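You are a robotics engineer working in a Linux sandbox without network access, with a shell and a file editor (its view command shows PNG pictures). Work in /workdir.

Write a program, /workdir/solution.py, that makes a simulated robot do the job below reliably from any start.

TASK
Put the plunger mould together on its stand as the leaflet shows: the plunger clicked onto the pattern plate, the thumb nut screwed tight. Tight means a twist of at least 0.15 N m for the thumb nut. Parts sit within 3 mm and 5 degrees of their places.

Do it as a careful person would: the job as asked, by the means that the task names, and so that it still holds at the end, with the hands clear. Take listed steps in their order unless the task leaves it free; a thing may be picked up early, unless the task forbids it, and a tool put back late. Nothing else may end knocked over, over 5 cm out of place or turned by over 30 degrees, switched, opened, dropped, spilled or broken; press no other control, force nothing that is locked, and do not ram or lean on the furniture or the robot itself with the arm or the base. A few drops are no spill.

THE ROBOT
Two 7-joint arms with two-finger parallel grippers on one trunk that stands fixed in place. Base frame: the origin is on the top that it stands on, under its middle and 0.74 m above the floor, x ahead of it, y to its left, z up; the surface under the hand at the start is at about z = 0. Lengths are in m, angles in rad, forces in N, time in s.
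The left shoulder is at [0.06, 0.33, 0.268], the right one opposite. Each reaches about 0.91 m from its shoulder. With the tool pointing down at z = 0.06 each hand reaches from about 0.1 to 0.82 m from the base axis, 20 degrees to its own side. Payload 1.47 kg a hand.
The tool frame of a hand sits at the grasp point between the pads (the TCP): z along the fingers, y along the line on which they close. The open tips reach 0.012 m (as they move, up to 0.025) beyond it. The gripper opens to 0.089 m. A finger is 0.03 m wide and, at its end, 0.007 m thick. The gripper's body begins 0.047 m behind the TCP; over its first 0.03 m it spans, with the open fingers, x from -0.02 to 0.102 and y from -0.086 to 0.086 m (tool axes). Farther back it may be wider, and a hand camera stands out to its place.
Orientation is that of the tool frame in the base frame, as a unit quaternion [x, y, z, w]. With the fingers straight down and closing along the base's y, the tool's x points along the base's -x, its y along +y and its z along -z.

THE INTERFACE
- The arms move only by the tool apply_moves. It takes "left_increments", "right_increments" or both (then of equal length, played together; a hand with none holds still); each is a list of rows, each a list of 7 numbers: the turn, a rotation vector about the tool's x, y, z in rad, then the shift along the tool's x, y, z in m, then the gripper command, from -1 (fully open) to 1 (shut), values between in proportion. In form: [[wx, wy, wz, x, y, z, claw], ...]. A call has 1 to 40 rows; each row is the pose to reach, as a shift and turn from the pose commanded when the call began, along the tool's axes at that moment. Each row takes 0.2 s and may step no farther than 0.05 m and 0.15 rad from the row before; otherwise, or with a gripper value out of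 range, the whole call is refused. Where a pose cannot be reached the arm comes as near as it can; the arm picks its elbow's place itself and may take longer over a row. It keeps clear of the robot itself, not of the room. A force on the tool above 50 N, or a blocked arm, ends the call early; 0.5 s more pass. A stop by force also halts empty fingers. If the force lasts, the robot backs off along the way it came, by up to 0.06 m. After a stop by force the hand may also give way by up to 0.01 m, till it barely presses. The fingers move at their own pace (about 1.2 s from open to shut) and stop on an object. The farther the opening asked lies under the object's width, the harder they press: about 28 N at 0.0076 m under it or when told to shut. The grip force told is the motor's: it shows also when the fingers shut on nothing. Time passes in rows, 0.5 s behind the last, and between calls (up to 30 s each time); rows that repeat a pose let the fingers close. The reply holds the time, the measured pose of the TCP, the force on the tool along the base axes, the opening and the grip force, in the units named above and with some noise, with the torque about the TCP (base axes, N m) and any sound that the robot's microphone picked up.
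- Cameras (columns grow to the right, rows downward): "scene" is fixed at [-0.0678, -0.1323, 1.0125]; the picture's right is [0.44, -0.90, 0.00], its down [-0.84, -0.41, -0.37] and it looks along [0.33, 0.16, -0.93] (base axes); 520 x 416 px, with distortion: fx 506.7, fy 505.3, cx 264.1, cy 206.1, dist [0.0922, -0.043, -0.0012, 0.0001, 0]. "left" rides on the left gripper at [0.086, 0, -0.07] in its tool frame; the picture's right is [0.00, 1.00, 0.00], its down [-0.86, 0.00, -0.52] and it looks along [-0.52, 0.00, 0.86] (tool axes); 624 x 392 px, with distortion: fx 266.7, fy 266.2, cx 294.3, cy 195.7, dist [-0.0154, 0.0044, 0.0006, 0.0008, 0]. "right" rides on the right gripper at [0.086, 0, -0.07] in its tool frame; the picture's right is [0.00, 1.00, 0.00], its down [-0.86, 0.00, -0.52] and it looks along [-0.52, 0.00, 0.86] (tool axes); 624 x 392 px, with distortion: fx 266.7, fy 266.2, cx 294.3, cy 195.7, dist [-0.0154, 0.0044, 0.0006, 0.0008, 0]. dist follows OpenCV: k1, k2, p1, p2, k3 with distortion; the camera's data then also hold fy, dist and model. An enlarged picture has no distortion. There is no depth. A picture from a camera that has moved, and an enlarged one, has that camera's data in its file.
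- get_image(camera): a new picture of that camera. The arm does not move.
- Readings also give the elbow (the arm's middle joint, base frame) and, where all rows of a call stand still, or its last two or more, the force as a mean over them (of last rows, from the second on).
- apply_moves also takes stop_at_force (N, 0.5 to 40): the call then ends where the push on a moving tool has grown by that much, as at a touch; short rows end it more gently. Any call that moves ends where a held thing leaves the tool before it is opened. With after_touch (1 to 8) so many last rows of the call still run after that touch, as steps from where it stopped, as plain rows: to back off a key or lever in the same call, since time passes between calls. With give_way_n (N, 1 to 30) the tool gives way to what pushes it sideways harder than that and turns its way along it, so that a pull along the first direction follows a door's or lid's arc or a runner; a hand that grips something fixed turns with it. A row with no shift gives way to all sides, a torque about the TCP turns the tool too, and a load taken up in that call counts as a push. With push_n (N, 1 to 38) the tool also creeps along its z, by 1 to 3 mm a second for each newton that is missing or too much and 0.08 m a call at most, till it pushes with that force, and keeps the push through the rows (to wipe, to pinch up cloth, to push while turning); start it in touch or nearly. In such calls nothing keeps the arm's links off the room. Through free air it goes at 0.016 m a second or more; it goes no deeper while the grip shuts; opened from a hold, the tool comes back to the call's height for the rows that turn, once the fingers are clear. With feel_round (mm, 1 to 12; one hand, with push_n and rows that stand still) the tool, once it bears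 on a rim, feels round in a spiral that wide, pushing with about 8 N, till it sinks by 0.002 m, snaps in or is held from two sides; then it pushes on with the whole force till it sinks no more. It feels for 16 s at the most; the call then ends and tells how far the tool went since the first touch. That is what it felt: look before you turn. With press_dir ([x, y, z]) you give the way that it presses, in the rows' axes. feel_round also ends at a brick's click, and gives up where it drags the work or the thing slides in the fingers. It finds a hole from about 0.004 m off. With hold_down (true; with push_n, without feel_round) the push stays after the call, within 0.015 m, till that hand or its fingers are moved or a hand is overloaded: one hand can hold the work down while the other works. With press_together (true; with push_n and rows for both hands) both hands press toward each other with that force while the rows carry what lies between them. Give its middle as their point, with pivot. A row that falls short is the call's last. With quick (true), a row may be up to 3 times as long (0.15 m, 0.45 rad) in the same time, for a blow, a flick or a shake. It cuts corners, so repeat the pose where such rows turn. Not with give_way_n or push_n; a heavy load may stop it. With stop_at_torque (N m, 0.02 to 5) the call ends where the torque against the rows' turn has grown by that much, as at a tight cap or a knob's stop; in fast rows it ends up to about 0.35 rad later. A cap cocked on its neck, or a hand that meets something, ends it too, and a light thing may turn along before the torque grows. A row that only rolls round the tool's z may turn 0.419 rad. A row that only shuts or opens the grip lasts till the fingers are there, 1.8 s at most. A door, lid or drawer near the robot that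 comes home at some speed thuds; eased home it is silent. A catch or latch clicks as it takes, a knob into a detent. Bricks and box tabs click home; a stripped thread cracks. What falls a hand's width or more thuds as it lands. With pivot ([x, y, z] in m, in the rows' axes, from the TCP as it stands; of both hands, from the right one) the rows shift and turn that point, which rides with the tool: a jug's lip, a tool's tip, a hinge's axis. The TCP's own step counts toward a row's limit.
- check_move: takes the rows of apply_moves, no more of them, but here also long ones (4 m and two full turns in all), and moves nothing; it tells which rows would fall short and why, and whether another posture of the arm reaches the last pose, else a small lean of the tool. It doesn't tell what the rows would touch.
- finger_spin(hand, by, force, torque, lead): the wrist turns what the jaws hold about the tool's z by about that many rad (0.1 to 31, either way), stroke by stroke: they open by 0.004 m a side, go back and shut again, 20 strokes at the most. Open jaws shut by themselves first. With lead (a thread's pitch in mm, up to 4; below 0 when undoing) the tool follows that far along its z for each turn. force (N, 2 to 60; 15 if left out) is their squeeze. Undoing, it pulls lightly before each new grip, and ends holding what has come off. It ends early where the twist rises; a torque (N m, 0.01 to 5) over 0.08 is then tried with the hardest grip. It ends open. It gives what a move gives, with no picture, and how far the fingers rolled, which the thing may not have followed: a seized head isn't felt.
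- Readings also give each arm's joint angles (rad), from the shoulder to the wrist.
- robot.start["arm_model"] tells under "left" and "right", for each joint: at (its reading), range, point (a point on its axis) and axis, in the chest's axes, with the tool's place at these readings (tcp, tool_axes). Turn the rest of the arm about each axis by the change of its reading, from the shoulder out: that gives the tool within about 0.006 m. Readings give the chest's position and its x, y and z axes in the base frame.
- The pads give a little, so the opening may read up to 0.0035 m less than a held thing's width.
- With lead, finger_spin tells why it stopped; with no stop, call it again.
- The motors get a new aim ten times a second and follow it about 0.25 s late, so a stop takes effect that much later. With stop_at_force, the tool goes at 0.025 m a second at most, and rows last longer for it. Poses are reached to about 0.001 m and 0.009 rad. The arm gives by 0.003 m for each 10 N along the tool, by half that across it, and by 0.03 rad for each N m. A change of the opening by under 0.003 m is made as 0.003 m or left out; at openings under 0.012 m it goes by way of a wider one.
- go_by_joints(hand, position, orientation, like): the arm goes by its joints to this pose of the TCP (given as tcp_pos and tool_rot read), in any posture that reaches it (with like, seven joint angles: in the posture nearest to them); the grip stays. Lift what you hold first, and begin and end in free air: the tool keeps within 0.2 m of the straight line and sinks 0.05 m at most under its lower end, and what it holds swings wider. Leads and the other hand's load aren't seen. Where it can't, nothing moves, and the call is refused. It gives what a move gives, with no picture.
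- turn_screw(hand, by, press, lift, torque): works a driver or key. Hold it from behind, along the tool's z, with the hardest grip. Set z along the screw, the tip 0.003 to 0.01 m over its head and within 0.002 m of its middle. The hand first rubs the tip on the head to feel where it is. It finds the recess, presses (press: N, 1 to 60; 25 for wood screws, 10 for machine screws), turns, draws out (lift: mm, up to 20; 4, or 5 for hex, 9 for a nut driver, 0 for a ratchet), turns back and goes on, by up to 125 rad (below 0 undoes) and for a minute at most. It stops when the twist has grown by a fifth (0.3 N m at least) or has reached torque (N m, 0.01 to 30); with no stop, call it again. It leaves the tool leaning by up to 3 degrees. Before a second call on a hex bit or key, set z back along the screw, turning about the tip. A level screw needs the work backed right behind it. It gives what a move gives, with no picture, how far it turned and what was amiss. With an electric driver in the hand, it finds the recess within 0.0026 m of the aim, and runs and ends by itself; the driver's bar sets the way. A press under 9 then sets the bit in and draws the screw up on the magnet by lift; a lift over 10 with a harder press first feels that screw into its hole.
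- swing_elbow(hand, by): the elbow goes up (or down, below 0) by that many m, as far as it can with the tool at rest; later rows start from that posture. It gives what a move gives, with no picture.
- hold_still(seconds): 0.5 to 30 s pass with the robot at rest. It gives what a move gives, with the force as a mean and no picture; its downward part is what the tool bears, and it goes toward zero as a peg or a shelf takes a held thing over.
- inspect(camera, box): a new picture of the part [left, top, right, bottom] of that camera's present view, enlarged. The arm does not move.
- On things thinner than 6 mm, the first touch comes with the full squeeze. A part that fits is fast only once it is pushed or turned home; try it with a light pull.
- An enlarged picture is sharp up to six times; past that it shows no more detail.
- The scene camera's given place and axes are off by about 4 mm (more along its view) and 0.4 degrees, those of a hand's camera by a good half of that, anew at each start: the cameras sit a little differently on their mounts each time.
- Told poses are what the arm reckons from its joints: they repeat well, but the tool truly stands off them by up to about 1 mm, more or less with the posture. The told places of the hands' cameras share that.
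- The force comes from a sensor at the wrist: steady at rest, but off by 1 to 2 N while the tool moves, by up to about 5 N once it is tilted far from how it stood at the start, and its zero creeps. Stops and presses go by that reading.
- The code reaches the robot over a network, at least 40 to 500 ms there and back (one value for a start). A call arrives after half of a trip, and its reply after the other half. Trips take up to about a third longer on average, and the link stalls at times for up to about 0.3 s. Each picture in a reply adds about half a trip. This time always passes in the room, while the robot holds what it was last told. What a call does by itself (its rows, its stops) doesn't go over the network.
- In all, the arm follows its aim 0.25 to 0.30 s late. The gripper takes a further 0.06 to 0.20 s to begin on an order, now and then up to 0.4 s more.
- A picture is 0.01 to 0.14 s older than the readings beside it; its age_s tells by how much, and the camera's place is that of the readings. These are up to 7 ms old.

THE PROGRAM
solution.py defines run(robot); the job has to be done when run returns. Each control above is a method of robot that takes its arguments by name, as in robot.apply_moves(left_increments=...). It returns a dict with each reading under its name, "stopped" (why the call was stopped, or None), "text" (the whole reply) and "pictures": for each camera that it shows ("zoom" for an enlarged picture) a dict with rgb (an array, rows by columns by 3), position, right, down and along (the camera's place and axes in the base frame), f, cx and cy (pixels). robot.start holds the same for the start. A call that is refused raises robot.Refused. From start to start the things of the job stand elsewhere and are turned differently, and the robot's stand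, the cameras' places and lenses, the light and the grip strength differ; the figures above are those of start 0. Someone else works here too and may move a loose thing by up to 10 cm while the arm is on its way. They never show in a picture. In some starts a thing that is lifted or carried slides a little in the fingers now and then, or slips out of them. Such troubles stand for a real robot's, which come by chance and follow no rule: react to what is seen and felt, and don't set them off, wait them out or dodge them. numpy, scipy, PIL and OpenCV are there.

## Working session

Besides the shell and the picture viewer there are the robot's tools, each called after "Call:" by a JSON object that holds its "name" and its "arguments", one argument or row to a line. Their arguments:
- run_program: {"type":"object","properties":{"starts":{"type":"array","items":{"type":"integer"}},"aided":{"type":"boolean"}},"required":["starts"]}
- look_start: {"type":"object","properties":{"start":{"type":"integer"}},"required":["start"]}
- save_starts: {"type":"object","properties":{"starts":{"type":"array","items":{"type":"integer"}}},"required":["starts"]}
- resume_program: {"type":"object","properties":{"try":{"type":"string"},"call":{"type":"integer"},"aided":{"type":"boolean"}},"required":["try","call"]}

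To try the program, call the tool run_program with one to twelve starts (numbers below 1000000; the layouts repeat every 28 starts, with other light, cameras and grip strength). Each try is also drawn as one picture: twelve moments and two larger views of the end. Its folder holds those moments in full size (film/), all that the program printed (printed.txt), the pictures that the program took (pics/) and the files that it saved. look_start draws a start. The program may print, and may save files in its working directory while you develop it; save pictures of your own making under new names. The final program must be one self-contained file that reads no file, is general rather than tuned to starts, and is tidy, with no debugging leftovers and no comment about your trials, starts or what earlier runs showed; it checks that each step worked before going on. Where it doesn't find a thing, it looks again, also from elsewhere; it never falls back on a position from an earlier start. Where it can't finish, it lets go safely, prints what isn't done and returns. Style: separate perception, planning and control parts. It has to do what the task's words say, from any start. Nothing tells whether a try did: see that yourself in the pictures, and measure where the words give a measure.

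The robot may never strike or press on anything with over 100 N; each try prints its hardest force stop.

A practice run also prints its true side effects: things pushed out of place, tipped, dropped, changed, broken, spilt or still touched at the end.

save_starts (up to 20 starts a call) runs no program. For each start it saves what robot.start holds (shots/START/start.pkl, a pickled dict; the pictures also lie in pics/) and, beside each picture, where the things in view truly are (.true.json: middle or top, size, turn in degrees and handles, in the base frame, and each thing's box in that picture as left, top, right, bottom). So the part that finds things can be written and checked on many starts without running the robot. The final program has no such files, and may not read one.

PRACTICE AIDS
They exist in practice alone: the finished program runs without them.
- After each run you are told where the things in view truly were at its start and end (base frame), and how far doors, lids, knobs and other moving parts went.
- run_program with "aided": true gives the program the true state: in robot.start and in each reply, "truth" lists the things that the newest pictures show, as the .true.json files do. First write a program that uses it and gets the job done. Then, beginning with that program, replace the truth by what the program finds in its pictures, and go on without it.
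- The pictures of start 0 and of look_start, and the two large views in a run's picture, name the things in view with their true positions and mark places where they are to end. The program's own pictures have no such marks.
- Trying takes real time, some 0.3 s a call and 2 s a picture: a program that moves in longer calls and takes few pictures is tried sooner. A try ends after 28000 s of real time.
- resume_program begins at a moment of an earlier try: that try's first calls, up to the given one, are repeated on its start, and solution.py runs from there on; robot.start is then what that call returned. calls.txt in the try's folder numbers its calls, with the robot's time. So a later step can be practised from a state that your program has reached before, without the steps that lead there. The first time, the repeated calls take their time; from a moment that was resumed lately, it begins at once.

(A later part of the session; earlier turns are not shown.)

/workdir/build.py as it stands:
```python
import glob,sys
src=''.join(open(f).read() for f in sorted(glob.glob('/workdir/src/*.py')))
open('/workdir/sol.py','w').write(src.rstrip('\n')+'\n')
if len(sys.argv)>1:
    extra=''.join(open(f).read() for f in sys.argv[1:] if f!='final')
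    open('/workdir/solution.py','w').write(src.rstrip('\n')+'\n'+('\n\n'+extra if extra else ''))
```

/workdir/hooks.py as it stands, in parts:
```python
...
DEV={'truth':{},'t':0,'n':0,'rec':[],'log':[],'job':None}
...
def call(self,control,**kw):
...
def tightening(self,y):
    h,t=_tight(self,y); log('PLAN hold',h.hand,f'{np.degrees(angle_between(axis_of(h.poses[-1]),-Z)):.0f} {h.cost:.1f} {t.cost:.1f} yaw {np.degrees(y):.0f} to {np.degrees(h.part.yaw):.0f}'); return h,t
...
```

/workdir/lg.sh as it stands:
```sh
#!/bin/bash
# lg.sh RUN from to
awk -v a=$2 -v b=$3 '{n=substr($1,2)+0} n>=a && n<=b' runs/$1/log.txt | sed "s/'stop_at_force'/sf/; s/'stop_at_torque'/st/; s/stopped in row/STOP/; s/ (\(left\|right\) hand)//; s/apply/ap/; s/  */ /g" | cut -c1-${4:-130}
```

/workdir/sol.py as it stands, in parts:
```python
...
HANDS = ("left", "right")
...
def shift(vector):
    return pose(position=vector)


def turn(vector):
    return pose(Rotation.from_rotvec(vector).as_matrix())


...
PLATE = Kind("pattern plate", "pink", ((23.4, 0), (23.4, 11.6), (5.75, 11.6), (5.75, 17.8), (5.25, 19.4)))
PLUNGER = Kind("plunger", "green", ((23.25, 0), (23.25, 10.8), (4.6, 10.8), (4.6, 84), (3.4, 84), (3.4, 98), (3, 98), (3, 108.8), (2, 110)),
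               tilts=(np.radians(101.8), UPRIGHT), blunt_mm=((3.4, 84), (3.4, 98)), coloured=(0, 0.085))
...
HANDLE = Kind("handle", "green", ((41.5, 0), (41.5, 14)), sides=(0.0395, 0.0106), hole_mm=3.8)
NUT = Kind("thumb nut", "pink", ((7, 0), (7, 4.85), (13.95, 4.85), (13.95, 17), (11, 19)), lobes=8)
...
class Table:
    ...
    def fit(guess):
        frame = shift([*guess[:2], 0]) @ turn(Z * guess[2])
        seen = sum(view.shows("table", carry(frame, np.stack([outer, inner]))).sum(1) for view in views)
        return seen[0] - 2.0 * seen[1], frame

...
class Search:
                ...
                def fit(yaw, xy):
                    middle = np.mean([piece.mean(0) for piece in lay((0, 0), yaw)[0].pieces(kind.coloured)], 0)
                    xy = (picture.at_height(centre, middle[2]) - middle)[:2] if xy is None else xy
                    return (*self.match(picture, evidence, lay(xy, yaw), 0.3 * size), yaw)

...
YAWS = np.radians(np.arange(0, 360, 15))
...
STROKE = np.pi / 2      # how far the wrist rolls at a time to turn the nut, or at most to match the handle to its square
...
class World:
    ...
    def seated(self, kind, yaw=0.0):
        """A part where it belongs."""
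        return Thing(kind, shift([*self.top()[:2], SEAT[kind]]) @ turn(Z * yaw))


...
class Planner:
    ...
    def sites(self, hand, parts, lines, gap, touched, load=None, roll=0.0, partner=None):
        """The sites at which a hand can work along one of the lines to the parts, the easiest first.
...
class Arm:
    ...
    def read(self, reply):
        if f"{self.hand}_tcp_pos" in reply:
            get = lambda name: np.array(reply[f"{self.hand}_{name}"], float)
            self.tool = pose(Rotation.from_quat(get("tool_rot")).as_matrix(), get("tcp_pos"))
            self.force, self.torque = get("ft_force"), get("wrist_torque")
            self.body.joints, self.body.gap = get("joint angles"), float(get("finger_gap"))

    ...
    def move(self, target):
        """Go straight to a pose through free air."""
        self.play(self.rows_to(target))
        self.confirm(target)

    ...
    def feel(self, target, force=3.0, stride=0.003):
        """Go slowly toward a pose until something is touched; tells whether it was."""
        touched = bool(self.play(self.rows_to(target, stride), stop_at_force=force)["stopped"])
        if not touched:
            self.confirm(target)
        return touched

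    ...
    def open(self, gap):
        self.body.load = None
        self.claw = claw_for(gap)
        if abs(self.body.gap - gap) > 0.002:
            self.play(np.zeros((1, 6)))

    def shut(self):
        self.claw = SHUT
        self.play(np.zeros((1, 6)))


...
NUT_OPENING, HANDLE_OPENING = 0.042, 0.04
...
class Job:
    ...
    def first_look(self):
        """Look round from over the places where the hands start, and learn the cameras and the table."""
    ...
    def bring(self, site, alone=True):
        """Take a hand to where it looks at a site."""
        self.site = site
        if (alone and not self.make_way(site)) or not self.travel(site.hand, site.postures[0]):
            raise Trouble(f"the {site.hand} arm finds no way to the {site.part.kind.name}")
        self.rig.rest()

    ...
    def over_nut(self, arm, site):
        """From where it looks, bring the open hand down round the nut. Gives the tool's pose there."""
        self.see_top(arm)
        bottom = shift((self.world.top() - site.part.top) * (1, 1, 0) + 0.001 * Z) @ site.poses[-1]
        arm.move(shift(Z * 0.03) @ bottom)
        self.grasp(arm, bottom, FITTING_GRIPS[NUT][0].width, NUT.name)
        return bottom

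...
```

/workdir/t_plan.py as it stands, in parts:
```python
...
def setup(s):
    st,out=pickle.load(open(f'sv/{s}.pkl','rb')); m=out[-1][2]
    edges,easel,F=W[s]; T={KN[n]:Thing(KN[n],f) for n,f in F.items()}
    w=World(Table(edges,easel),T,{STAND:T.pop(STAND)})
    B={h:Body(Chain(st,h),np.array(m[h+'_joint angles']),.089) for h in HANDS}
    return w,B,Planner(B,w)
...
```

```bash
cd /workdir && ./lg.sh 022_start6 279 296 110 | grep -v "go_by\|share"; cat > solution.py <<'EOF'
import numpy as np
from scipy.spatial.transform import Rotation as R
def run(robot):
    S={'r':robot.start}
    def yaws(tag):
        T={t['name']:t for t in robot.get_image(camera='right')['truth']}; r=S['r']
        print(tag,*[int(T[k]['yaw']) for k in ('plunger','cross handle','thumb nut') if k in T],'T',round(r['left_wrist_torque'][2]*100),'F',round(r['right_ft_force'][2]),end=' | ')
    def mv(**k): S['r']=robot.apply_moves(**k); return S['r']
    def roll(a,c=1,**k): return mv(left_increments=[[0,0,float(x),0,0,0,c] for x in np.linspace(0,a,int(abs(a)/.14)+2)[1:]],**k)
    def regrip(a):
        roll(0,.05); roll(-a,.05); mv(left_increments=[[0,0,0,0,0,0.00025,1]]); roll(0)
    yaws('0'); roll(1.57); yaws('fwd'); roll(-.12); yaws('back')
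    Q=R.from_quat(S['r']['right_tool_rot']).as_matrix()
    mv(right_increments=[[0,0,0,0,0,0,1]]*5,push_n=12,press_dir=[float(x) for x in -Q[2]]); yaws('bear'); print(np.round(S['r']['right_ft_force']))
    regrip(1.45)
    for i in range(30):
        r=roll(1.57,stop_at_torque=.2)
        if i%4==0 or abs(r['left_wrist_torque'][2])>.03: yaws(i)
        if r['stopped']: break
        regrip(1.57)
    print(); n=0
    for i in range(50):
        t=roll(.03)['left_wrist_torque'][2]
        if t>.22: yaws('w'); n+=t>.25
        if n>=2: break
    roll(0,0); yaws('open'); mv(right_increments=[[0,0,0,0,0,0,0.1]]); yaws('open')
EOF
```

```text
[280 470] l ap 2 p [395.2 277.3 215.9] F [-0.1 -0.4 -0.3] T [ 8. 0. -2.] g 41.4
[281 472] l ap 8 {sf: 3.0} p [395.3 276.8 186.1] F [ 0. -0.4 0.1] T [ 7. 2. -1.] g 41.4
[282 474] l ap 1 p [395.1 276.8 186.2] F [-0.7 -0.3 0.6] T [ 8. -1. -1.] g 26.3
[283 477] l ap 12 {'push_n': 4, st: 0.2} p [395.4 277. 185.9] F [-1.4 0. 3.1] T [6. 1. 3.] g 26.3
[284 481] l ap 13 p [395.8 276.6 184.4] F [-0.1 -0.1 0. ] T [ 3. 0. -1.] g 42.5
[285 482] l ap 1 p [395.2 277.4 184.2] F [-0.4 -0.7 0.1] T [ 7. 1. -2.] g 26.3
[286 485] l ap 12 {st: 0.2} p [395.1 277.2 183.9] F [-0.6 0. 0.2] T [ 5. -2. 1.] g 26.3
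[287 489] l ap 13 p [395.4 277.2 186.8] F [-0.2 -0.3 -0.1] T [ 6. -3. 0.] g 42.2
[288 491] l ap 1 p [395.3 277.2 186.8] F [-0.8 0. 0.1] T [3. 1. 0.] g 26.3
[289 494] l ap 12 {st: 0.2} p [395. 277. 186.5] F [-0.5 0.5 0.1] T [5. 1. 2.] g 26.3
[290 498] l ap 13 p [395.9 276.8 185.6] F [ 0. -0.5 0. ] T [ 9. 2. -1.] g 42.5
[291 499] l ap 1 p [395.6 277. 185.5] F [-1.2 0. 0.1] T [ 8. 4. -1.] g 25.9
[292 502] l ap 12 {st: 0.2} p [394.9 277. 185.3] F [-2.2 1.2 0.9] T [ 3. 16. 2.] g 25.9
[293 506] l ap 13 p [396.3 277. 186. ] F [-0.1 -0.1 0. ] T [ 3. 0. -1.] g 42.2
[294 508] l ap 1 p [396. 277.3 186. ] F [-2. 0. 0.4] T [8. 1. 0.] g 25.9
[295 511] l ap 12 {st: 0.2} p [395.3 277.3 185.7] F [-2.5 0.4 0.5] T [ 5. 17. 0.] g 25.9
[296 514] l ap 13 p [396.3 277. 185.8] F [-0.3 -0.3 0. ] T [ 5. -3. -1.] g 42.5
```

Call:
{"name": "resume_program", "arguments": {
  "try": "022_start6",
  "call": 285,
  "aided": true
}}

```text
start 6: the program ran to its end; ended at 629 s after 107 calls; force stops 0; side effects: none; picture: runs/027_start6/film.png
truly, at the start (base frame, m): mould stand middle [0.394, 0.277, 0.026], turned 135.0 degrees; pattern plate middle [0.262, 0.194, 0.01], turned -164.0 degrees; mould barrel middle [0.55, 0.399, 0.037], turned 16.0 degrees; coil spring middle [0.18, 0.046, 0.023], turned -44.0 degrees; spring collar middle [0.231, 0.271, 0.005], turned -77.0 degrees; cross handle middle [0.113, 0.108, 0.007], turned -158.0 degrees; plunger middle [0.403, 0.448, 0.014], turned 81.0 degrees; thumb nut middle [0.218, 0.362, 0.01], turned 11.0 degrees; leaflet middle [0.534, 0.007, 0.133], turned -149.0 degrees; peg block middle [0.226, 0.113, 0.014], turned -135.0 degrees
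truly, at the end (base frame, m): mould stand middle [0.395, 0.278, 0.026], turned 135.0 degrees; pattern plate middle [0.396, 0.278, 0.058], turned 104.0 degrees; mould barrel middle [0.396, 0.278, 0.051], turned -74.0 degrees; coil spring middle [0.396, 0.279, 0.111], turned -103.0 degrees; spring collar middle [0.396, 0.278, 0.138], turned -108.0 degrees; cross handle middle [0.396, 0.278, 0.151], turned 34.0 degrees; plunger middle [0.396, 0.278, 0.115], turned 29.0 degrees; thumb nut middle [0.396, 0.278, 0.17], turned -177.0 degrees; peg block middle [0.226, 0.113, 0.014], turned -135.0 degrees; leaflet middle [0.534, 0.007, 0.133], turned -149.0 degrees
0 28 33 -32 T -2 F 0 | fwd 25 33 -121 T -1 F 0 | back 32 33 -115 T -1 F 0 | bear 32 33 -115 T 1 F 12 | [-3. -4. 12.]
0 32 33 155 T 4 F 12 | 1 31 33 65 T 8 F 12 | 3 31 33 -116 T 8 F 12 | 4 31 33 154 T 10 F 12 | 5 31 33 64 T 5 F 11 | 6 30 33 -27 T 11 F 12 | 
open 28 33 -177 T -1 F 0 | open 29 34 -177 T -1 F -1 |
```

```bash
cd /workdir && ls runs/026_start6/pics | grep png | tail -16 | tr '\n' ' '; python - <<'EOF'
import cv2,glob,numpy as np
F=sorted(glob.glob('runs/026_start6/pics/*right.png'))
F=[f for f in F if int(f.split('/')[-1][:3])>0][-14:]
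ims=[cv2.resize(cv2.imread(f)[120:300,190:400],None,fx=2,fy=2,interpolation=cv2.INTER_CUBIC) for f in (F[0],F[1],F[5])]
cv2.imwrite('v/a.png',np.hstack(ims))
EOF
```

```text
441_right.png 443_right.png 445_right.png 447_right.png 449_right.png 451_right.png 453_right.png 455_right.png 457_right.png 459_right.png 461_right.png 463_right.png 465_right.png 467_right.png 
```

View /workdir/v/a.png

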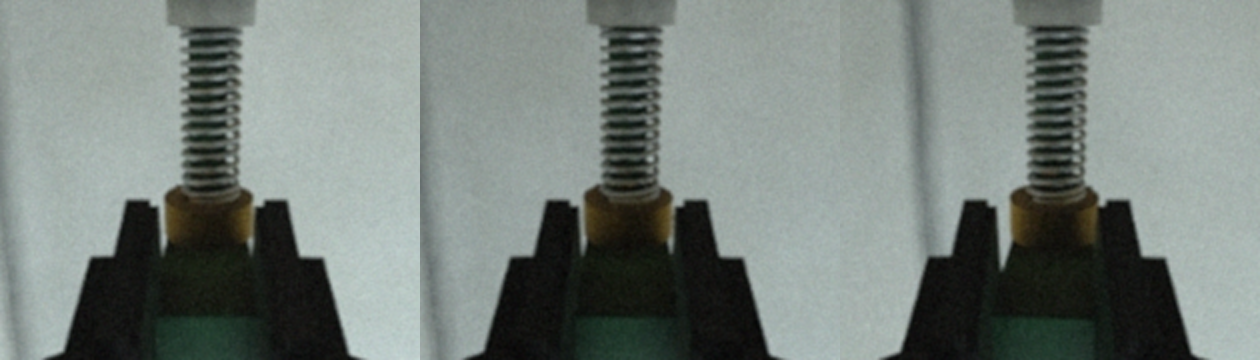

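```bash
cd /workdir && cat > solution.py <<'EOF'
import numpy as np
from scipy.spatial.transform import Rotation as R
def run(robot):
    S={'r':robot.start}; C=np.array(robot.start['left_tcp_pos'])
    def yaws(tag):
        T={t['name']:t for t in robot.get_image(camera='right')['truth']}; r=S['r']
        y=[int(T[k]['yaw']) for k in ('plunger','cross handle','thumb nut')]
        print(tag,y[0],y[0]-y[1],y[2]-y[0],'z',round(r['left_tcp_pos'][2]*1000,1),'F',round(r['left_ft_force'][2]),'T',round(r['left_wrist_torque'][2]*100),end=' | ')
    def mv(**k): S['r']=robot.apply_moves(**k)
    def swing(a):
        r=S['r']; Q=R.from_quat(r['right_tool_rot']).as_matrix(); p=np.array(r['right_tcp_pos'])
        rows=[]
        for x in np.linspace(0,a,3)[1:]:
            d=R.from_rotvec([0,0,x]).apply(p-C)+C-p
            rows.append([*map(float,Q.T@[0,0,x]),*map(float,Q.T@d),1])
        mv(right_increments=rows)
    yaws('0')
    mv(left_increments=[[0,0,0,0,0,0,0]]); mv(left_increments=[[0,0,0,0,0,-.02,0]]); mv(left_increments=[[0,0,0,0,0,0,1]]); yaws('up')
    mv(left_increments=[[0,0,0,0,0,0,1]]*5,push_n=33); yaws('press'); print()
    for i in range(3): swing(-0.07); yaws('sw')
    mv(left_increments=[[0,0,0,0,0,-0.02,1]]); yaws('ease')
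    mv(right_increments=[[0,0,0,0,0,0,0.1]]); yaws('open')
EOF
```

```text
(no output)
```

Call:
{"name": "resume_program", "arguments": {
  "try": "022_start6",
  "call": 388,
  "aided": true
}}

```text
start 6: the program ran to its end; ended at 735 s after 17 calls; force stops 0; side effects: none; picture: runs/028_start6/film.png
truly, at the start (base frame, m): mould stand middle [0.394, 0.277, 0.026], turned 135.0 degrees; pattern plate middle [0.262, 0.194, 0.01], turned -164.0 degrees; mould barrel middle [0.55, 0.399, 0.037], turned 16.0 degrees; coil spring middle [0.18, 0.046, 0.023], turned -44.0 degrees; spring collar middle [0.231, 0.271, 0.005], turned -77.0 degrees; cross handle middle [0.113, 0.108, 0.007], turned -158.0 degrees; plunger middle [0.403, 0.448, 0.014], turned 81.0 degrees; thumb nut middle [0.218, 0.362, 0.01], turned 11.0 degrees; leaflet middle [0.534, 0.007, 0.133], turned -149.0 degrees; peg block middle [0.226, 0.113, 0.014], turned -135.0 degrees
truly, at the end (base frame, m): mould stand middle [0.394, 0.277, 0.026], turned 135.0 degrees; mould barrel middle [0.395, 0.278, 0.051], turned -76.0 degrees; coil spring middle [0.395, 0.278, 0.111], turned -105.0 degrees; spring collar middle [0.395, 0.278, 0.138], turned -113.0 degrees; cross handle middle [0.394, 0.278, 0.151], turned 22.0 degrees; plunger middle [0.395, 0.278, 0.115], turned 15.0 degrees; thumb nut middle [0.395, 0.278, 0.167], turned -82.0 degrees; peg block middle [0.226, 0.113, 0.014], turned -135.0 degrees; leaflet middle [0.534, 0.007, 0.133], turned -149.0 degrees
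0 25 -8 -98 z 185.6 F 0 T 28 | up 25 -8 -97 z 205.6 F -1 T -1 | press 25 -8 -97 z 200.5 F 34 T -2 | 
sw 22 -8 -97 z 200.5 F 33 T -18 | sw 19 -7 -97 z 200.6 F 33 T -18 | sw 15 -7 -97 z 200.5 F 33 T -20 | ease 15 -7 -97 z 202.1 F -1 T -1 | open 15 -7 -97 z 202.2 F -1 T -2 |
```

```bash
cd /workdir && cat > solution.py <<'EOF'
import numpy as np
def run(robot):
    S={'r':robot.start}; z0=robot.start['left_tcp_pos'][2]
    def yaws(tag):
        T={t['name']:t for t in robot.get_image(camera='right')['truth']}; r=S['r']
        y=[int(T[k]['yaw']) for k in ('plunger','cross handle','thumb nut')]
        print(tag,y[0]-y[1],(y[2]-y[0]+97)%360,'T',round(r['left_wrist_torque'][2]*100),end=' | ')
    def mv(**k): S['r']=robot.apply_moves(**k); return S['r']
    def roll(a,c=1,**k): return mv(left_increments=[[0,0,float(x),0,0,0,c] for x in np.linspace(0,a,int(abs(a)/.14)+2)[1:]],**k)
    def regrip(a):
        roll(0,.05); roll(-a,.05); mv(left_increments=[[0,0,0,0,0,float(S['r']['left_tcp_pos'][2]-z0),.05]]); roll(0)
    for push,fwd in ((10,.1),(5,.1),(15,.0)):
        for i in range(4):
            if i: regrip(-1.3)
            roll(-1.3); yaws('b')
        if fwd: roll(fwd); yaws('mid')
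        for i in range(4):
            if i: regrip(1.2)
            roll(1.2,**({'push_n':push} if i<2 else {})); yaws('f')
        n=0
        for i in range(14):
            t=roll(.05)['left_wrist_torque'][2]; n+=t>.25
            if n>=2: break
        yaws(f'w{i}'); regrip(0); yaws('end'); print()
    roll(0,0); mv(right_increments=[[0,0,0,0,0,0,0.1]]); yaws('open')
EOF
```

```text
(no output)
```

Call:
{"name": "resume_program", "arguments": {
  "try": "022_start6",
  "call": 388,
  "aided": true
}}

```text
start 6: the program ran to its end; ended at 967 s after 177 calls; force stops 0; side effects: none; picture: runs/029_start6/film.png
truly, at the start (base frame, m): mould stand middle [0.394, 0.277, 0.026], turned 135.0 degrees; pattern plate middle [0.262, 0.194, 0.01], turned -164.0 degrees; mould barrel middle [0.55, 0.399, 0.037], turned 16.0 degrees; coil spring middle [0.18, 0.046, 0.023], turned -44.0 degrees; spring collar middle [0.231, 0.271, 0.005], turned -77.0 degrees; cross handle middle [0.113, 0.108, 0.007], turned -158.0 degrees; plunger middle [0.403, 0.448, 0.014], turned 81.0 degrees; thumb nut middle [0.218, 0.362, 0.01], turned 11.0 degrees; leaflet middle [0.534, 0.007, 0.133], turned -149.0 degrees; peg block middle [0.226, 0.113, 0.014], turned -135.0 degrees
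truly, at the end (base frame, m): mould stand middle [0.394, 0.277, 0.026], turned 135.0 degrees; mould barrel middle [0.395, 0.277, 0.051], turned -76.0 degrees; coil spring middle [0.396, 0.278, 0.111], turned -105.0 degrees; spring collar middle [0.396, 0.277, 0.138], turned -111.0 degrees; cross handle middle [0.395, 0.277, 0.151], turned 33.0 degrees; plunger middle [0.395, 0.277, 0.115], turned 36.0 degrees; thumb nut middle [0.395, 0.277, 0.167], turned -62.0 degrees; peg block middle [0.226, 0.113, 0.014], turned -135.0 degrees; leaflet middle [0.534, 0.007, 0.133], turned -149.0 degrees
b -7 71 T -11 | b -6 145 T -5 | b -6 220 T -2 | b 3 285 T 0 | mid -2 285 T 1 | f -3 217 T 2 | f -3 148 T 8 | f -3 89 T 28 | f -4 24 T 16 | w7 -4 7 T 41 | end -5 7 T 1 | 
b -4 75 T -10 | b -3 148 T -5 | b -3 223 T -3 | b 7 287 T -3 | mid 1 287 T 1 | f 0 220 T 2 | f 0 151 T 6 | f 0 85 T 9 | f 0 27 T 16 | w13 -1 349 T 20 | end -1 349 T 0 | 
b 0 60 T -14 | b 0 134 T -5 | b 0 209 T -1 | b 7 276 T -2 | f 6 208 T 5 | f 5 158 T 25 | f 5 90 T 14 | f 5 21 T 16 | w9 3 359 T 35 | end 3 359 T 4 | 
open 3 359 T 0 |
```

```bash
cd /workdir && cat > solution.py <<'EOF'
import numpy as np
def run(robot):
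    S={'r':robot.start}; z0=robot.start['left_tcp_pos'][2]
    def yaws(tag):
        T={t['name']:t for t in robot.get_image(camera='right')['truth']}; r=S['r']
        y=[int(T[k]['yaw']) for k in ('plunger','cross handle','thumb nut')]
        print(tag,y[0]-y[1],(y[2]-y[0]+97)%360,'z',round(T['thumb nut']['foot_top_z'][0]*1000),end=' | ')
    def mv(**k): S['r']=robot.apply_moves(**k); return S['r']
    def roll(a,c=1,**k): return mv(left_increments=[[0,0,float(x),0,0,0,c] for x in np.linspace(0,a,int(abs(a)/.14)+2)[1:]],**k)
    roll(0,.05); roll(-1.45,.05)
    for tq in (.2,.3,.45):
        r=S['r']=robot.finger_spin(hand='left',by=5.0,torque=tq,lead=1.0)
        print([l[:170] for l in r['text'].split('\n') if not l.startswith(('t:','left_','right_','chest','stops','hardest','head','left joints','right joints'))])
        yaws(tq); roll(0)
        print('back',[round(roll(-.04)['left_wrist_torque'][2]*100) for i in range(7)],end=''); yaws('')
        print('fwd',[round(roll(.04)['left_wrist_torque'][2]*100) for i in range(7)],end=''); yaws(''); print(round(roll(0,.05)['left_wrist_torque'][2]*100))
EOF
```

```text
(no output)
```

Call:
{"name": "resume_program", "arguments": {
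  "try": "022_start6",
  "call": 388,
  "aided": true
}}

```text
start 6: the program ran to its end; ended at 831 s after 62 calls; force stops 0; side effects: pm handle is still touched; picture: runs/030_start6/film.png
truly, at the start (base frame, m): mould stand middle [0.394, 0.277, 0.026], turned 135.0 degrees; pattern plate middle [0.262, 0.194, 0.01], turned -164.0 degrees; mould barrel middle [0.55, 0.399, 0.037], turned 16.0 degrees; coil spring middle [0.18, 0.046, 0.023], turned -44.0 degrees; spring collar middle [0.231, 0.271, 0.005], turned -77.0 degrees; cross handle middle [0.113, 0.108, 0.007], turned -158.0 degrees; plunger middle [0.403, 0.448, 0.014], turned 81.0 degrees; thumb nut middle [0.218, 0.362, 0.01], turned 11.0 degrees; leaflet middle [0.534, 0.007, 0.133], turned -149.0 degrees; peg block middle [0.226, 0.113, 0.014], turned -135.0 degrees
truly, at the end (base frame, m): mould stand middle [0.394, 0.277, 0.026], turned 135.0 degrees; mould barrel middle [0.395, 0.278, 0.051], turned -77.0 degrees; coil spring middle [0.395, 0.278, 0.111], turned -106.0 degrees; spring collar middle [0.395, 0.277, 0.138], turned -112.0 degrees; cross handle middle [0.396, 0.277, 0.151], turned 33.0 degrees; plunger middle [0.396, 0.277, 0.115], turned 27.0 degrees; thumb nut middle [0.396, 0.276, 0.167], turned -60.0 degrees; peg block middle [0.226, 0.113, 0.014], turned -135.0 degrees; leaflet middle [0.534, 0.007, 0.133], turned -149.0 degrees
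['fingers rolled: 0.017', 'strokes: 2', 'stopped: the twist at the wrist rose to the torque asked for']
0.2 -7 6 z 157 | back [-14, -15, -15, -13, -16, -14, -13] -5 20 z 157 | fwd [12, 13, 12, 5, 15, 15, 16] -6 15 z 157 | -1
['fingers rolled: 0.297', 'strokes: 2', 'stopped: the twist at the wrist rose to the torque asked for']
0.3 -6 0 z 157 | back [-15, -15, -16, -12, -14, -14, -16] -5 13 z 157 | fwd [16, 17, 16, 17, 17, 17, 32] -6 359 z 157 | -1
['fingers rolled: 4.992', 'strokes: 4']
0.45 -7 0 z 157 | back [-15, -17, -14, -13, -13, -13, -15] -5 14 z 157 | fwd [16, 15, 15, 15, 13, 7, 12] -6 10 z 157 | 1
```

```bash
cd /workdir && cat > x_bare.py <<'EOF'

def line_to_handle(handle, slant):
    flip=1 if slant>0 else -1
    tool=handle.frame@shift([0,0,0.066-0.144])@turn(Y*(np.pi-np.radians(abs(slant))))@turn(Z*np.pi*(flip<0))@shift([0,0,-0.012])
    back=-handle.frame[:3,0]
    return np.array([shift(0.11*back+0.03*Z)@tool,shift(0.05*back)@tool,tool])
def run(robot):
    job=Job(robot); job.first_look()
    for k in (PLATE,PLUNGER,NUT): job.fit(k)
    hold,twist=job.planner.tightening(0.0); H,A=job.arms[hold.hand],job.arms[twist.hand]
    A.open(NUT_OPENING); H.open(.066); job.bring(hold); H.move(hold.poses[1]); H.feel(hold.poses[2]); H.shut()
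    job.bring(twist,alone=False); bottom=job.over_nut(A,twist); print('calls',DEV['n'],hold.hand)
    def yaws():
        T={t['name']:t for t in job.rig.call('get_image',camera='scene')['truth']}
        if 'thumb nut' not in T or 'plunger' not in T: return None
        return int(T['thumb nut']['yaw']-T['plunger']['yaw'])%360,round(T['thumb nut']['foot_top_z'][0]*1000)
    A.roll(STROKE,push_n=4)
    for i in range(40):
        A.regrip(bottom,NUT_OPENING); s=A.roll(STROKE,stop_at_torque=.2); print(i,round(A.torque[2]*100),yaws() if i>15 else '',end='|')
        if s or A.torque[2]>.2: break
    print('calls',DEV['n'])
    for d,n in((.03,14),(-.03,14),(.03,16)):
        q=[]
        for i in range(n): A.roll(d); q.append(round(A.torque[2]*100))
        print(*q,yaws())
    print(job.rig.sounds)
EOF
cat hooks.py x_bare.py > h2.py; python build.py h2.py
```

```text
(no output)
```

Call:
{"name": "run_program", "arguments": {
  "starts": [6],
  "aided": true
}}

```text
start 6: the program crashed; ended at 231 s after 143 calls; force stops 0; side effects: none; picture: runs/031_start6/film.png
truly, at the start (base frame, m): mould stand middle [0.394, 0.277, 0.026], turned 135.0 degrees; pattern plate middle [0.262, 0.194, 0.01], turned -164.0 degrees; mould barrel middle [0.55, 0.399, 0.037], turned 16.0 degrees; coil spring middle [0.18, 0.046, 0.023], turned -44.0 degrees; spring collar middle [0.231, 0.271, 0.005], turned -77.0 degrees; cross handle middle [0.113, 0.108, 0.007], turned -158.0 degrees; plunger middle [0.403, 0.448, 0.014], turned 81.0 degrees; thumb nut middle [0.218, 0.362, 0.01], turned 11.0 degrees; leaflet middle [0.534, 0.007, 0.133], turned -149.0 degrees; peg block middle [0.226, 0.113, 0.014], turned -135.0 degrees
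truly, at the end (base frame, m): mould stand middle [0.394, 0.277, 0.026], turned 135.0 degrees; pattern plate middle [0.394, 0.279, 0.058], turned 152.0 degrees; mould barrel middle [0.55, 0.399, 0.037], turned 16.0 degrees; coil spring middle [0.18, 0.046, 0.023], turned -44.0 degrees; spring collar middle [0.231, 0.271, 0.005], turned -77.0 degrees; cross handle middle [0.113, 0.108, 0.007], turned -158.0 degrees; plunger middle [0.394, 0.279, 0.115], turned 76.0 degrees; thumb nut middle [0.394, 0.279, 0.173], turned 41.0 degrees; peg block middle [0.226, 0.113, 0.014], turned -135.0 degrees; leaflet middle [0.534, 0.007, 0.133], turned -149.0 degrees; sealed corn starch tub middle [0.212, -0.353, 0.064], turned -135.0 degrees
Traceback (most recent call last):
  File "solution.py", line 2300, in run
    hold,twist=job.planner.tightening(0.0); H,A=job.arms[hold.hand],job.arms[twist.hand]
               ~~~~~~~~~~~~~~~~~~~~~~^^^^^
  File "solution.py", line 2260, in tightening
    h,t=_tight(self,y); log('PLAN hold',h.hand,f'{np.degrees(angle_between(axis_of(h.poses[-1]),-Z)):.0f} {h.cost:.1f} {t.cost:.1f} yaw {np.degrees(y):.0f} to {np.degrees(h.part.yaw):.0f}'); return h,t
        ~~~~~~^^^^^^^^
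  File "solution.py", line 1492, in tightening
    raise Trouble("the two hands cannot reach the handle and the nut together")
<run_path>.Trouble: the two hands cannot reach the handle and the nut together
```

```bash
cd /workdir && export OMP_NUM_THREADS=1 OPENBLAS_NUM_THREADS=1 && sed -i 's/^    flip=1 if slant>0 else -1/    slant={90:-75,75:-60,60:-85,-90:-68}[slant]; flip=1 if slant>0 else -1/' x_bare.py && cat > t_x.py <<'EOF'
from t_plan import *
import sol
exec(open('x_bare.py').read().split('def run')[0]); sol.line_to_handle=line_to_handle
w,B,P=setup(6)
for k in (PLATE,PLUNGER,NUT): w.loose.pop(k); w.mould[k]=w.seated(k)
h,t=P.tightening(0.); print(h.hand,h.cost,t.cost)
EOF
python t_x.py 2>&1 | tail -1; cat hooks.py x_bare.py > h2.py; python build.py h2.py
```

```text
sol.Trouble: the two hands cannot reach the handle and the nut together
```

```bash
cd /workdir && export OMP_NUM_THREADS=1 OPENBLAS_NUM_THREADS=1 && sed -i 's/slant={90:-75,75:-60,60:-85,-90:-68}/slant={90:-75,75:-60,60:45,-90:-45}/; s/0.11\*back+0.03\*Z/0.13*back+0.05*Z/; s/shift(0.05\*back)/shift(0.06*back+0.01*Z)/' x_bare.py && cat >> t_x.py <<'EOF'
EOF
python t_x.py 2>&1 | tail -1; cat hooks.py x_bare.py > h2.py; python build.py h2.py
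```

```text
sol.Trouble: the two hands cannot reach the handle and the nut together
```

```bash
cd /workdir && export OMP_NUM_THREADS=1 OPENBLAS_NUM_THREADS=1 && cat > t_x.py <<'EOF'
from t_why2 import *
import sol
exec(open('x_bare.py').read().split('def run')[0]); sol.line_to_handle=line_to_handle
for s in (6,0,12,15):
    w,B,P=setup(s)
    for k in (PLATE,PLUNGER,NUT): w.loose.pop(k); w.mould[k]=w.seated(k)
    H=[w.seated(HANDLE,y) for y in YAWS]
    print(s,[[len(P.sites(h,H,[line_to_handle(x,sl) for x in H],.04,w.mould)) for sl in (90,75,60,-90)] for h in HANDS])
    try: h,t=P.tightening(0.); print(h.hand,h.cost,t.cost)
    except Trouble: pass
EOF
python t_x.py 2>&1 | tail -8
```

```text
6 [[48, 83, 144, 173], [6, 37, 47, 49]]
0 [[22, 55, 75, 90], [22, 84, 114, 122]]
12 [[0, 44, 60, 69], [32, 72, 167, 134]]
15 [[19, 69, 91, 90], [26, 85, 125, 113]]
```

```bash
cd /workdir && export OMP_NUM_THREADS=1 OPENBLAS_NUM_THREADS=1 && sed -i 's/slant={90:-75,75:-60,60:45,-90:-45}/slant={90:58,75:52,60:55,-90:-88}/' x_bare.py && sed -i 's/for s in (6,0,12,15)/for s in (6,0,15)/' t_x.py && python t_x.py 2>&1 | tail -8; cat hooks.py x_bare.py > h2.py; python build.py h2.py
```

```text
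6 [[75, 124, 88, 0], [26, 36, 26, 0]]
right 2.094202878850414 3.177121085342108
0 [[47, 62, 59, 0], [48, 70, 67, 0]]
left 1.8652989663565926 3.2333306909595274
15 [[15, 38, 18, 0], [34, 65, 40, 0]]
left 2.0769350512445652 3.4310111188478905
```

Call:
{"name": "run_program", "arguments": {
  "starts": [6],
  "aided": true
}}

```text
start 6: the program ran to its end; ended at 507 s after 282 calls; force stops 0; side effects: pm plate is still touched; pm plunger is still touched; pm knob is still touched; picture: runs/032_start6/film.png
truly, at the start (base frame, m): mould stand middle [0.394, 0.277, 0.026], turned 135.0 degrees; pattern plate middle [0.262, 0.194, 0.01], turned -164.0 degrees; mould barrel middle [0.55, 0.399, 0.037], turned 16.0 degrees; coil spring middle [0.18, 0.046, 0.023], turned -44.0 degrees; spring collar middle [0.231, 0.271, 0.005], turned -77.0 degrees; cross handle middle [0.113, 0.108, 0.007], turned -158.0 degrees; plunger middle [0.403, 0.448, 0.014], turned 81.0 degrees; thumb nut middle [0.218, 0.362, 0.01], turned 11.0 degrees; leaflet middle [0.534, 0.007, 0.133], turned -149.0 degrees; peg block middle [0.226, 0.113, 0.014], turned -135.0 degrees
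truly, at the end (base frame, m): mould stand middle [0.394, 0.277, 0.026], turned 135.0 degrees; pattern plate middle [0.395, 0.277, 0.058], turned 150.0 degrees; mould barrel middle [0.55, 0.399, 0.037], turned 16.0 degrees; coil spring middle [0.18, 0.046, 0.023], turned -44.0 degrees; spring collar middle [0.231, 0.271, 0.005], turned -77.0 degrees; cross handle middle [0.113, 0.108, 0.007], turned -158.0 degrees; plunger middle [0.395, 0.277, 0.115], turned 71.0 degrees; thumb nut middle [0.395, 0.277, 0.167], turned 128.0 degrees; peg block middle [0.226, 0.113, 0.014], turned -135.0 degrees; leaflet middle [0.534, 0.007, 0.133], turned -149.0 degrees
calls 158 right
0 0 |1 2 |2 2 |3 1 |4 3 |5 0 |6 0 |7 0 |8 0 |9 -1 |10 0 |11 -1 |12 1 |13 2 |14 0 |15 0 |16 2 (150, 159)|17 0 (60, 159)|18 0 (330, 159)|19 0 (240, 159)|20 0 (150, 158)|21 17 (61, 158)|22 -8 (55, 158)|calls 235
30 41 42 40 37 33 33 31 28 25 23 20 18 16 (54, 158)
-20 -20 -21 -22 -19 -18 -16 -16 -15 -12 -12 -10 -9 -7 (78, 158)
5 7 10 10 11 13 15 15 14 9 14 16 16 19 19 19 (57, 158)
[]
```

```bash
cd /workdir && python - <<'EOF'
import re,glob,pickle
for f in sorted(glob.glob('runs/0[12]*/log.txt')):
    L=open(f).read().split('\n'); idx=[i for i,l in enumerate(L) if 'stop_at_torque' in l]
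    if not idx: continue
    out=[]
    for l in L[idx[max(-6,-len(idx))]:]:
        m=re.search(r' apply (\d+) .*T \[\s*\S+\s+\S+\s+(\S+?)\.?\s*\] g (\S+)',l)
        if not m or float(m[3])>30: continue
        if 'stop_at_torque' in l: out.append(f"S{m[2]}{'!' if 'stopped' in l else ''}")
        elif m[1]=='1': out.append(m[2])
    print(f[5:-8],len(idx),' '.join(out)[:230])
EOF
```

```text
018_start10 26 S5 S5 S5 S-4! 7 7 7 7 7 7 8 8 8 6 8 10 9 10 6 8 10 9 9 8 9 9 9 10 9 S-4! 10 12 11 10 10 10 12 9 10 9 9 11 10 10 13 11 11 11 12 10 11 10 11 11 11 12 13 12 12 15 12 13 11 13 14 12 13 13 14 15 14 15 15 16 16 15 15 14 15 15 16 18 15 1
018_start11 26 S6 S6 S8 S-4! 8 8 8 9 12 8 9 8 10 10 8 10 11 10 9 11 12 10 9 12 13 13 10 12 11 11 12 13 S-4! 10 11 11 16 12 11 13 11 12 13 16 15 14 13 11 13 13 13 17 17 15 14 14 13 14 20 12 10 14 13 15 14 15 17 16 15 15 14 16 20 18 18 21 15 19 18
018_start8 26 S2 S2 S3 S-5! 4 6 4 4 4 5 S-5! 6 6 5 5 6 5 5 6 6 6 6 6 6 5 6 7 7 6 8 9 6 7 7 7 7 8 12 9 9 7 7 7 8 7 8 9 11 9 9 8 11 13 11 14 9 10 11 13 11 10 11 10 10 12 S-9! 7 7 15 16 13 12 13 12 13 13 13 12 15 12 15 15 15 15 16 15 16 15 16 18 1
022_start6 26 S2 1 S1 1 S3 0 S6 0 S13 1 S-13! 14 13 13 13 16 12 13 13 12 12 10 10 10 12 14 15 15 17 16 14 18 15 17 15 16 17 18 15 24 28
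022_start9 26 S1 1 S2 1 S3 1 S7 3 S13 3 S-8! 17 20 17 18 23 18 17 20 21 18 20 17 17 18 17 19 18 42
```

```bash
cd /workdir && sed -i 's/for k in (PLATE,PLUNGER,NUT)/for k in (PLATE,PLUNGER,HANDLE,NUT)/; s/job.planner.tightening(0.0)/job.planner.tightening(job.world.mould[HANDLE].yaw+1.57)/; s/if i>15 else/if i>19 else/; s/((.03,14),(-.03,14),(.03,16))/((.07,25),(-.03,14),(.03,18))/' x_bare.py && cat hooks.py x_bare.py > h2.py; python build.py h2.py
```

```text
(no output)
```

Call:
{"name": "run_program", "arguments": {
  "starts": [6],
  "aided": true
}}

```text
start 6: the program ran to its end; ended at 567 s after 321 calls; force stops 0; side effects: pm plate is still touched; pm plunger is still touched; pm knob is still touched; picture: runs/033_start6/film.png
truly, at the start (base frame, m): mould stand middle [0.394, 0.277, 0.026], turned 135.0 degrees; pattern plate middle [0.262, 0.194, 0.01], turned -164.0 degrees; mould barrel middle [0.55, 0.399, 0.037], turned 16.0 degrees; coil spring middle [0.18, 0.046, 0.023], turned -44.0 degrees; spring collar middle [0.231, 0.271, 0.005], turned -77.0 degrees; cross handle middle [0.113, 0.108, 0.007], turned -158.0 degrees; plunger middle [0.403, 0.448, 0.014], turned 81.0 degrees; thumb nut middle [0.218, 0.362, 0.01], turned 11.0 degrees; leaflet middle [0.534, 0.007, 0.133], turned -149.0 degrees; peg block middle [0.226, 0.113, 0.014], turned -135.0 degrees
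truly, at the end (base frame, m): mould stand middle [0.394, 0.277, 0.026], turned 135.0 degrees; pattern plate middle [0.395, 0.277, 0.058], turned 149.0 degrees; mould barrel middle [0.55, 0.399, 0.037], turned 16.0 degrees; coil spring middle [0.18, 0.046, 0.023], turned -44.0 degrees; spring collar middle [0.231, 0.271, 0.005], turned -77.0 degrees; cross handle middle [0.395, 0.278, 0.151], turned -137.0 degrees; plunger middle [0.395, 0.277, 0.115], turned 41.0 degrees; thumb nut middle [0.394, 0.278, 0.167], turned 56.0 degrees; peg block middle [0.226, 0.113, 0.014], turned -135.0 degrees; leaflet middle [0.534, 0.007, 0.133], turned -149.0 degrees
calls 188 right
0 -1 |1 -2 |2 -3 |3 2 |4 -2 |5 2 |6 -1 |7 -3 |8 2 |9 0 |10 3 |11 -1 |12 1 |13 -1 |14 -2 |15 -1 |16 1 |17 0 |18 -2 |19 0 |20 -1 (163, 158)|21 -1 (73, 158)|22 -17 (48, 158)|calls 261
17 20 18 20 20 14 20 22 28 31 35 36 36 32 27 24 18 14 16 29 38 32 29 24 18 (16, 158)
-23 -26 -27 -27 -25 -22 -19 -20 -16 -15 -10 -13 -19 -23 (19, 158)
20 33 36 40 40 36 33 31 28 28 27 24 25 23 19 17 15 16 (15, 158)
[]
```

```bash
cd /workdir && ./lg.sh 022_start6 343 349 100; cat > solution.py <<'EOF'
import numpy as np
def run(robot):
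    S={'r':robot.start}; z0=robot.start['left_tcp_pos'][2]
    def yaws(tag):
        T={t['name']:t for t in robot.get_image(camera='right')['truth']}; r=S['r']
        y=[int(T[k]['yaw']) for k in ('plunger','cross handle','thumb nut')]
        print(tag,y[0]-y[1],(y[2]-y[0]+97)%360,[round(T[k]['foot_top_z'][0]*1000) for k in ('plunger','cross handle','thumb nut','spring collar','mould barrel')],np.round(r['left_ft_force']),np.round(r['right_ft_force']))
    def mv(**k): S['r']=robot.apply_moves(**k); return S['r']
    def roll(a,c=1,**k): return mv(left_increments=[[0,0,float(x),0,0,0,c] for x in np.linspace(0,a,int(abs(a)/.14)+2)[1:]],**k)
    def regrip(a):
        roll(0,.05); roll(-a,.05); mv(left_increments=[[0,0,0,0,0,float(S['r']['left_tcp_pos'][2]-z0),.05]]); roll(0)
    yaws('0')
    print(mv(right_increments=[[0,0,0,0,0,0,1-2*.0245/.089]])['right_finger_gap'])
    for k in range(6):
        q=[]
        for i in range(12):
            q.append(round(roll(.12)['left_wrist_torque'][2]*100))
            if q[-1]>30: break
        yaws(q)
        if q[-1]>30: break
        regrip(1.44)
    yaws([round(roll(-.04)['left_wrist_torque'][2]*100) for i in range(10)])
EOF
```

```text
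[343 648] l ap 12 {st: 0.2} p [395.2 276.9 185.3] F [-3.3 -1.1 0.3] T [ 0. 24. 2.] g 27.4
[344 651] l ap 13 p [396.6 277.1 186.1] F [ 0.2 -0.4 -0.4] T [7. 4. 0.] g 42.2
[345 653] l ap 1 p [396.2 277.3 185.7] F [-1.4 0. -0.2] T [6. 0. 1.] g 27.4
[346 656] l ap 12 {st: 0.2} p [395.5 277.4 185.9] F [-2. -0.3 -0.4] T [-7. 14. 1.] g 27.4
[347 660] l ap 13 p [396. 276.8 186.4] F [ 0.1 -0.6 -0.7] T [10. 2. 0.] g 42.2
[348 661] l ap 1 p [395.7 277.2 186.2] F [-1.1 -0.2 -0.1] T [9. 5. 1.] g 27.4
[349 664] l ap 12 {st: 0.2} p [395.5 276.6 186. ] F [-2.2 1.5 0.4] T [ 4. 22. 3.] g 27.4
```

Call:
{"name": "resume_program", "arguments": {
  "try": "022_start6",
  "call": 345,
  "aided": true
}}

```text
start 6: the program ran to its end; ended at 769 s after 107 calls; force stops 0; side effects: pm handle is still touched; pm knob is still touched; picture: runs/034_start6/film.png
truly, at the start (base frame, m): mould stand middle [0.394, 0.277, 0.026], turned 135.0 degrees; pattern plate middle [0.262, 0.194, 0.01], turned -164.0 degrees; mould barrel middle [0.55, 0.399, 0.037], turned 16.0 degrees; coil spring middle [0.18, 0.046, 0.023], turned -44.0 degrees; spring collar middle [0.231, 0.271, 0.005], turned -77.0 degrees; cross handle middle [0.113, 0.108, 0.007], turned -158.0 degrees; plunger middle [0.403, 0.448, 0.014], turned 81.0 degrees; thumb nut middle [0.218, 0.362, 0.01], turned 11.0 degrees; leaflet middle [0.534, 0.007, 0.133], turned -149.0 degrees; peg block middle [0.226, 0.113, 0.014], turned -135.0 degrees
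truly, at the end (base frame, m): mould stand middle [0.394, 0.277, 0.026], turned 135.0 degrees; mould barrel middle [0.393, 0.277, 0.051], turned -74.0 degrees; coil spring middle [0.393, 0.276, 0.111], turned -103.0 degrees; spring collar middle [0.392, 0.275, 0.138], turned -112.0 degrees; cross handle middle [0.392, 0.275, 0.151], turned 40.0 degrees; plunger middle [0.392, 0.276, 0.115], turned 31.0 degrees; thumb nut middle [0.392, 0.275, 0.167], turned -61.0 degrees; peg block middle [0.226, 0.113, 0.014], turned -135.0 degrees; leaflet middle [0.534, 0.007, 0.133], turned -149.0 degrees
0 -6 55 [60, 144, 158, 133, 14] [-1.  0. -0.] [ 3. -0.  0.]
0.0248
[1, 2, 1, 1, 3, 2, 2, 2, 1, 1, 1, 2] -7 337 [60, 144, 159, 133, 14] [ 0. -1. -1.] [ 0.  1. -1.]
[1, 1, 2, 2, 2, 2, 1, 1, 2, 1, 2, 1] -7 258 [60, 144, 158, 133, 14] [-0. -2. -0.] [ 1.  1. -0.]
[0, 1, 1, 2, 2, 3, 4, 5, 7, 6, 7, 8] -8 180 [60, 144, 158, 133, 14] [ 1. -2. -0.] [-0.  2. -0.]
[8, 9, 7, 9, 9, 10, 8, 10, 10, 12, 11, 13] -8 102 [60, 144, 158, 133, 14] [ 1. -3. -1.] [-1.  3. -0.]
[9, 12, 15, 14, 15, 15, 16, 16, 16, 18, 18, 19] -8 30 [60, 143, 157, 133, 14] [ 1. -5. -0.] [-0.  5. -1.]
[11, -1, 13, -1, 15, 20, 22, 37] -9 0 [60, 143, 158, 133, 14] [ 2. -3. -1.] [-1.  4. -1.]
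[9, 8, 3, -2, -2, -8, -14, -16, -17, -18] -9 5 [60, 143, 157, 133, 14] [-2.  3.  0.] [ 3. -3. -1.]
```

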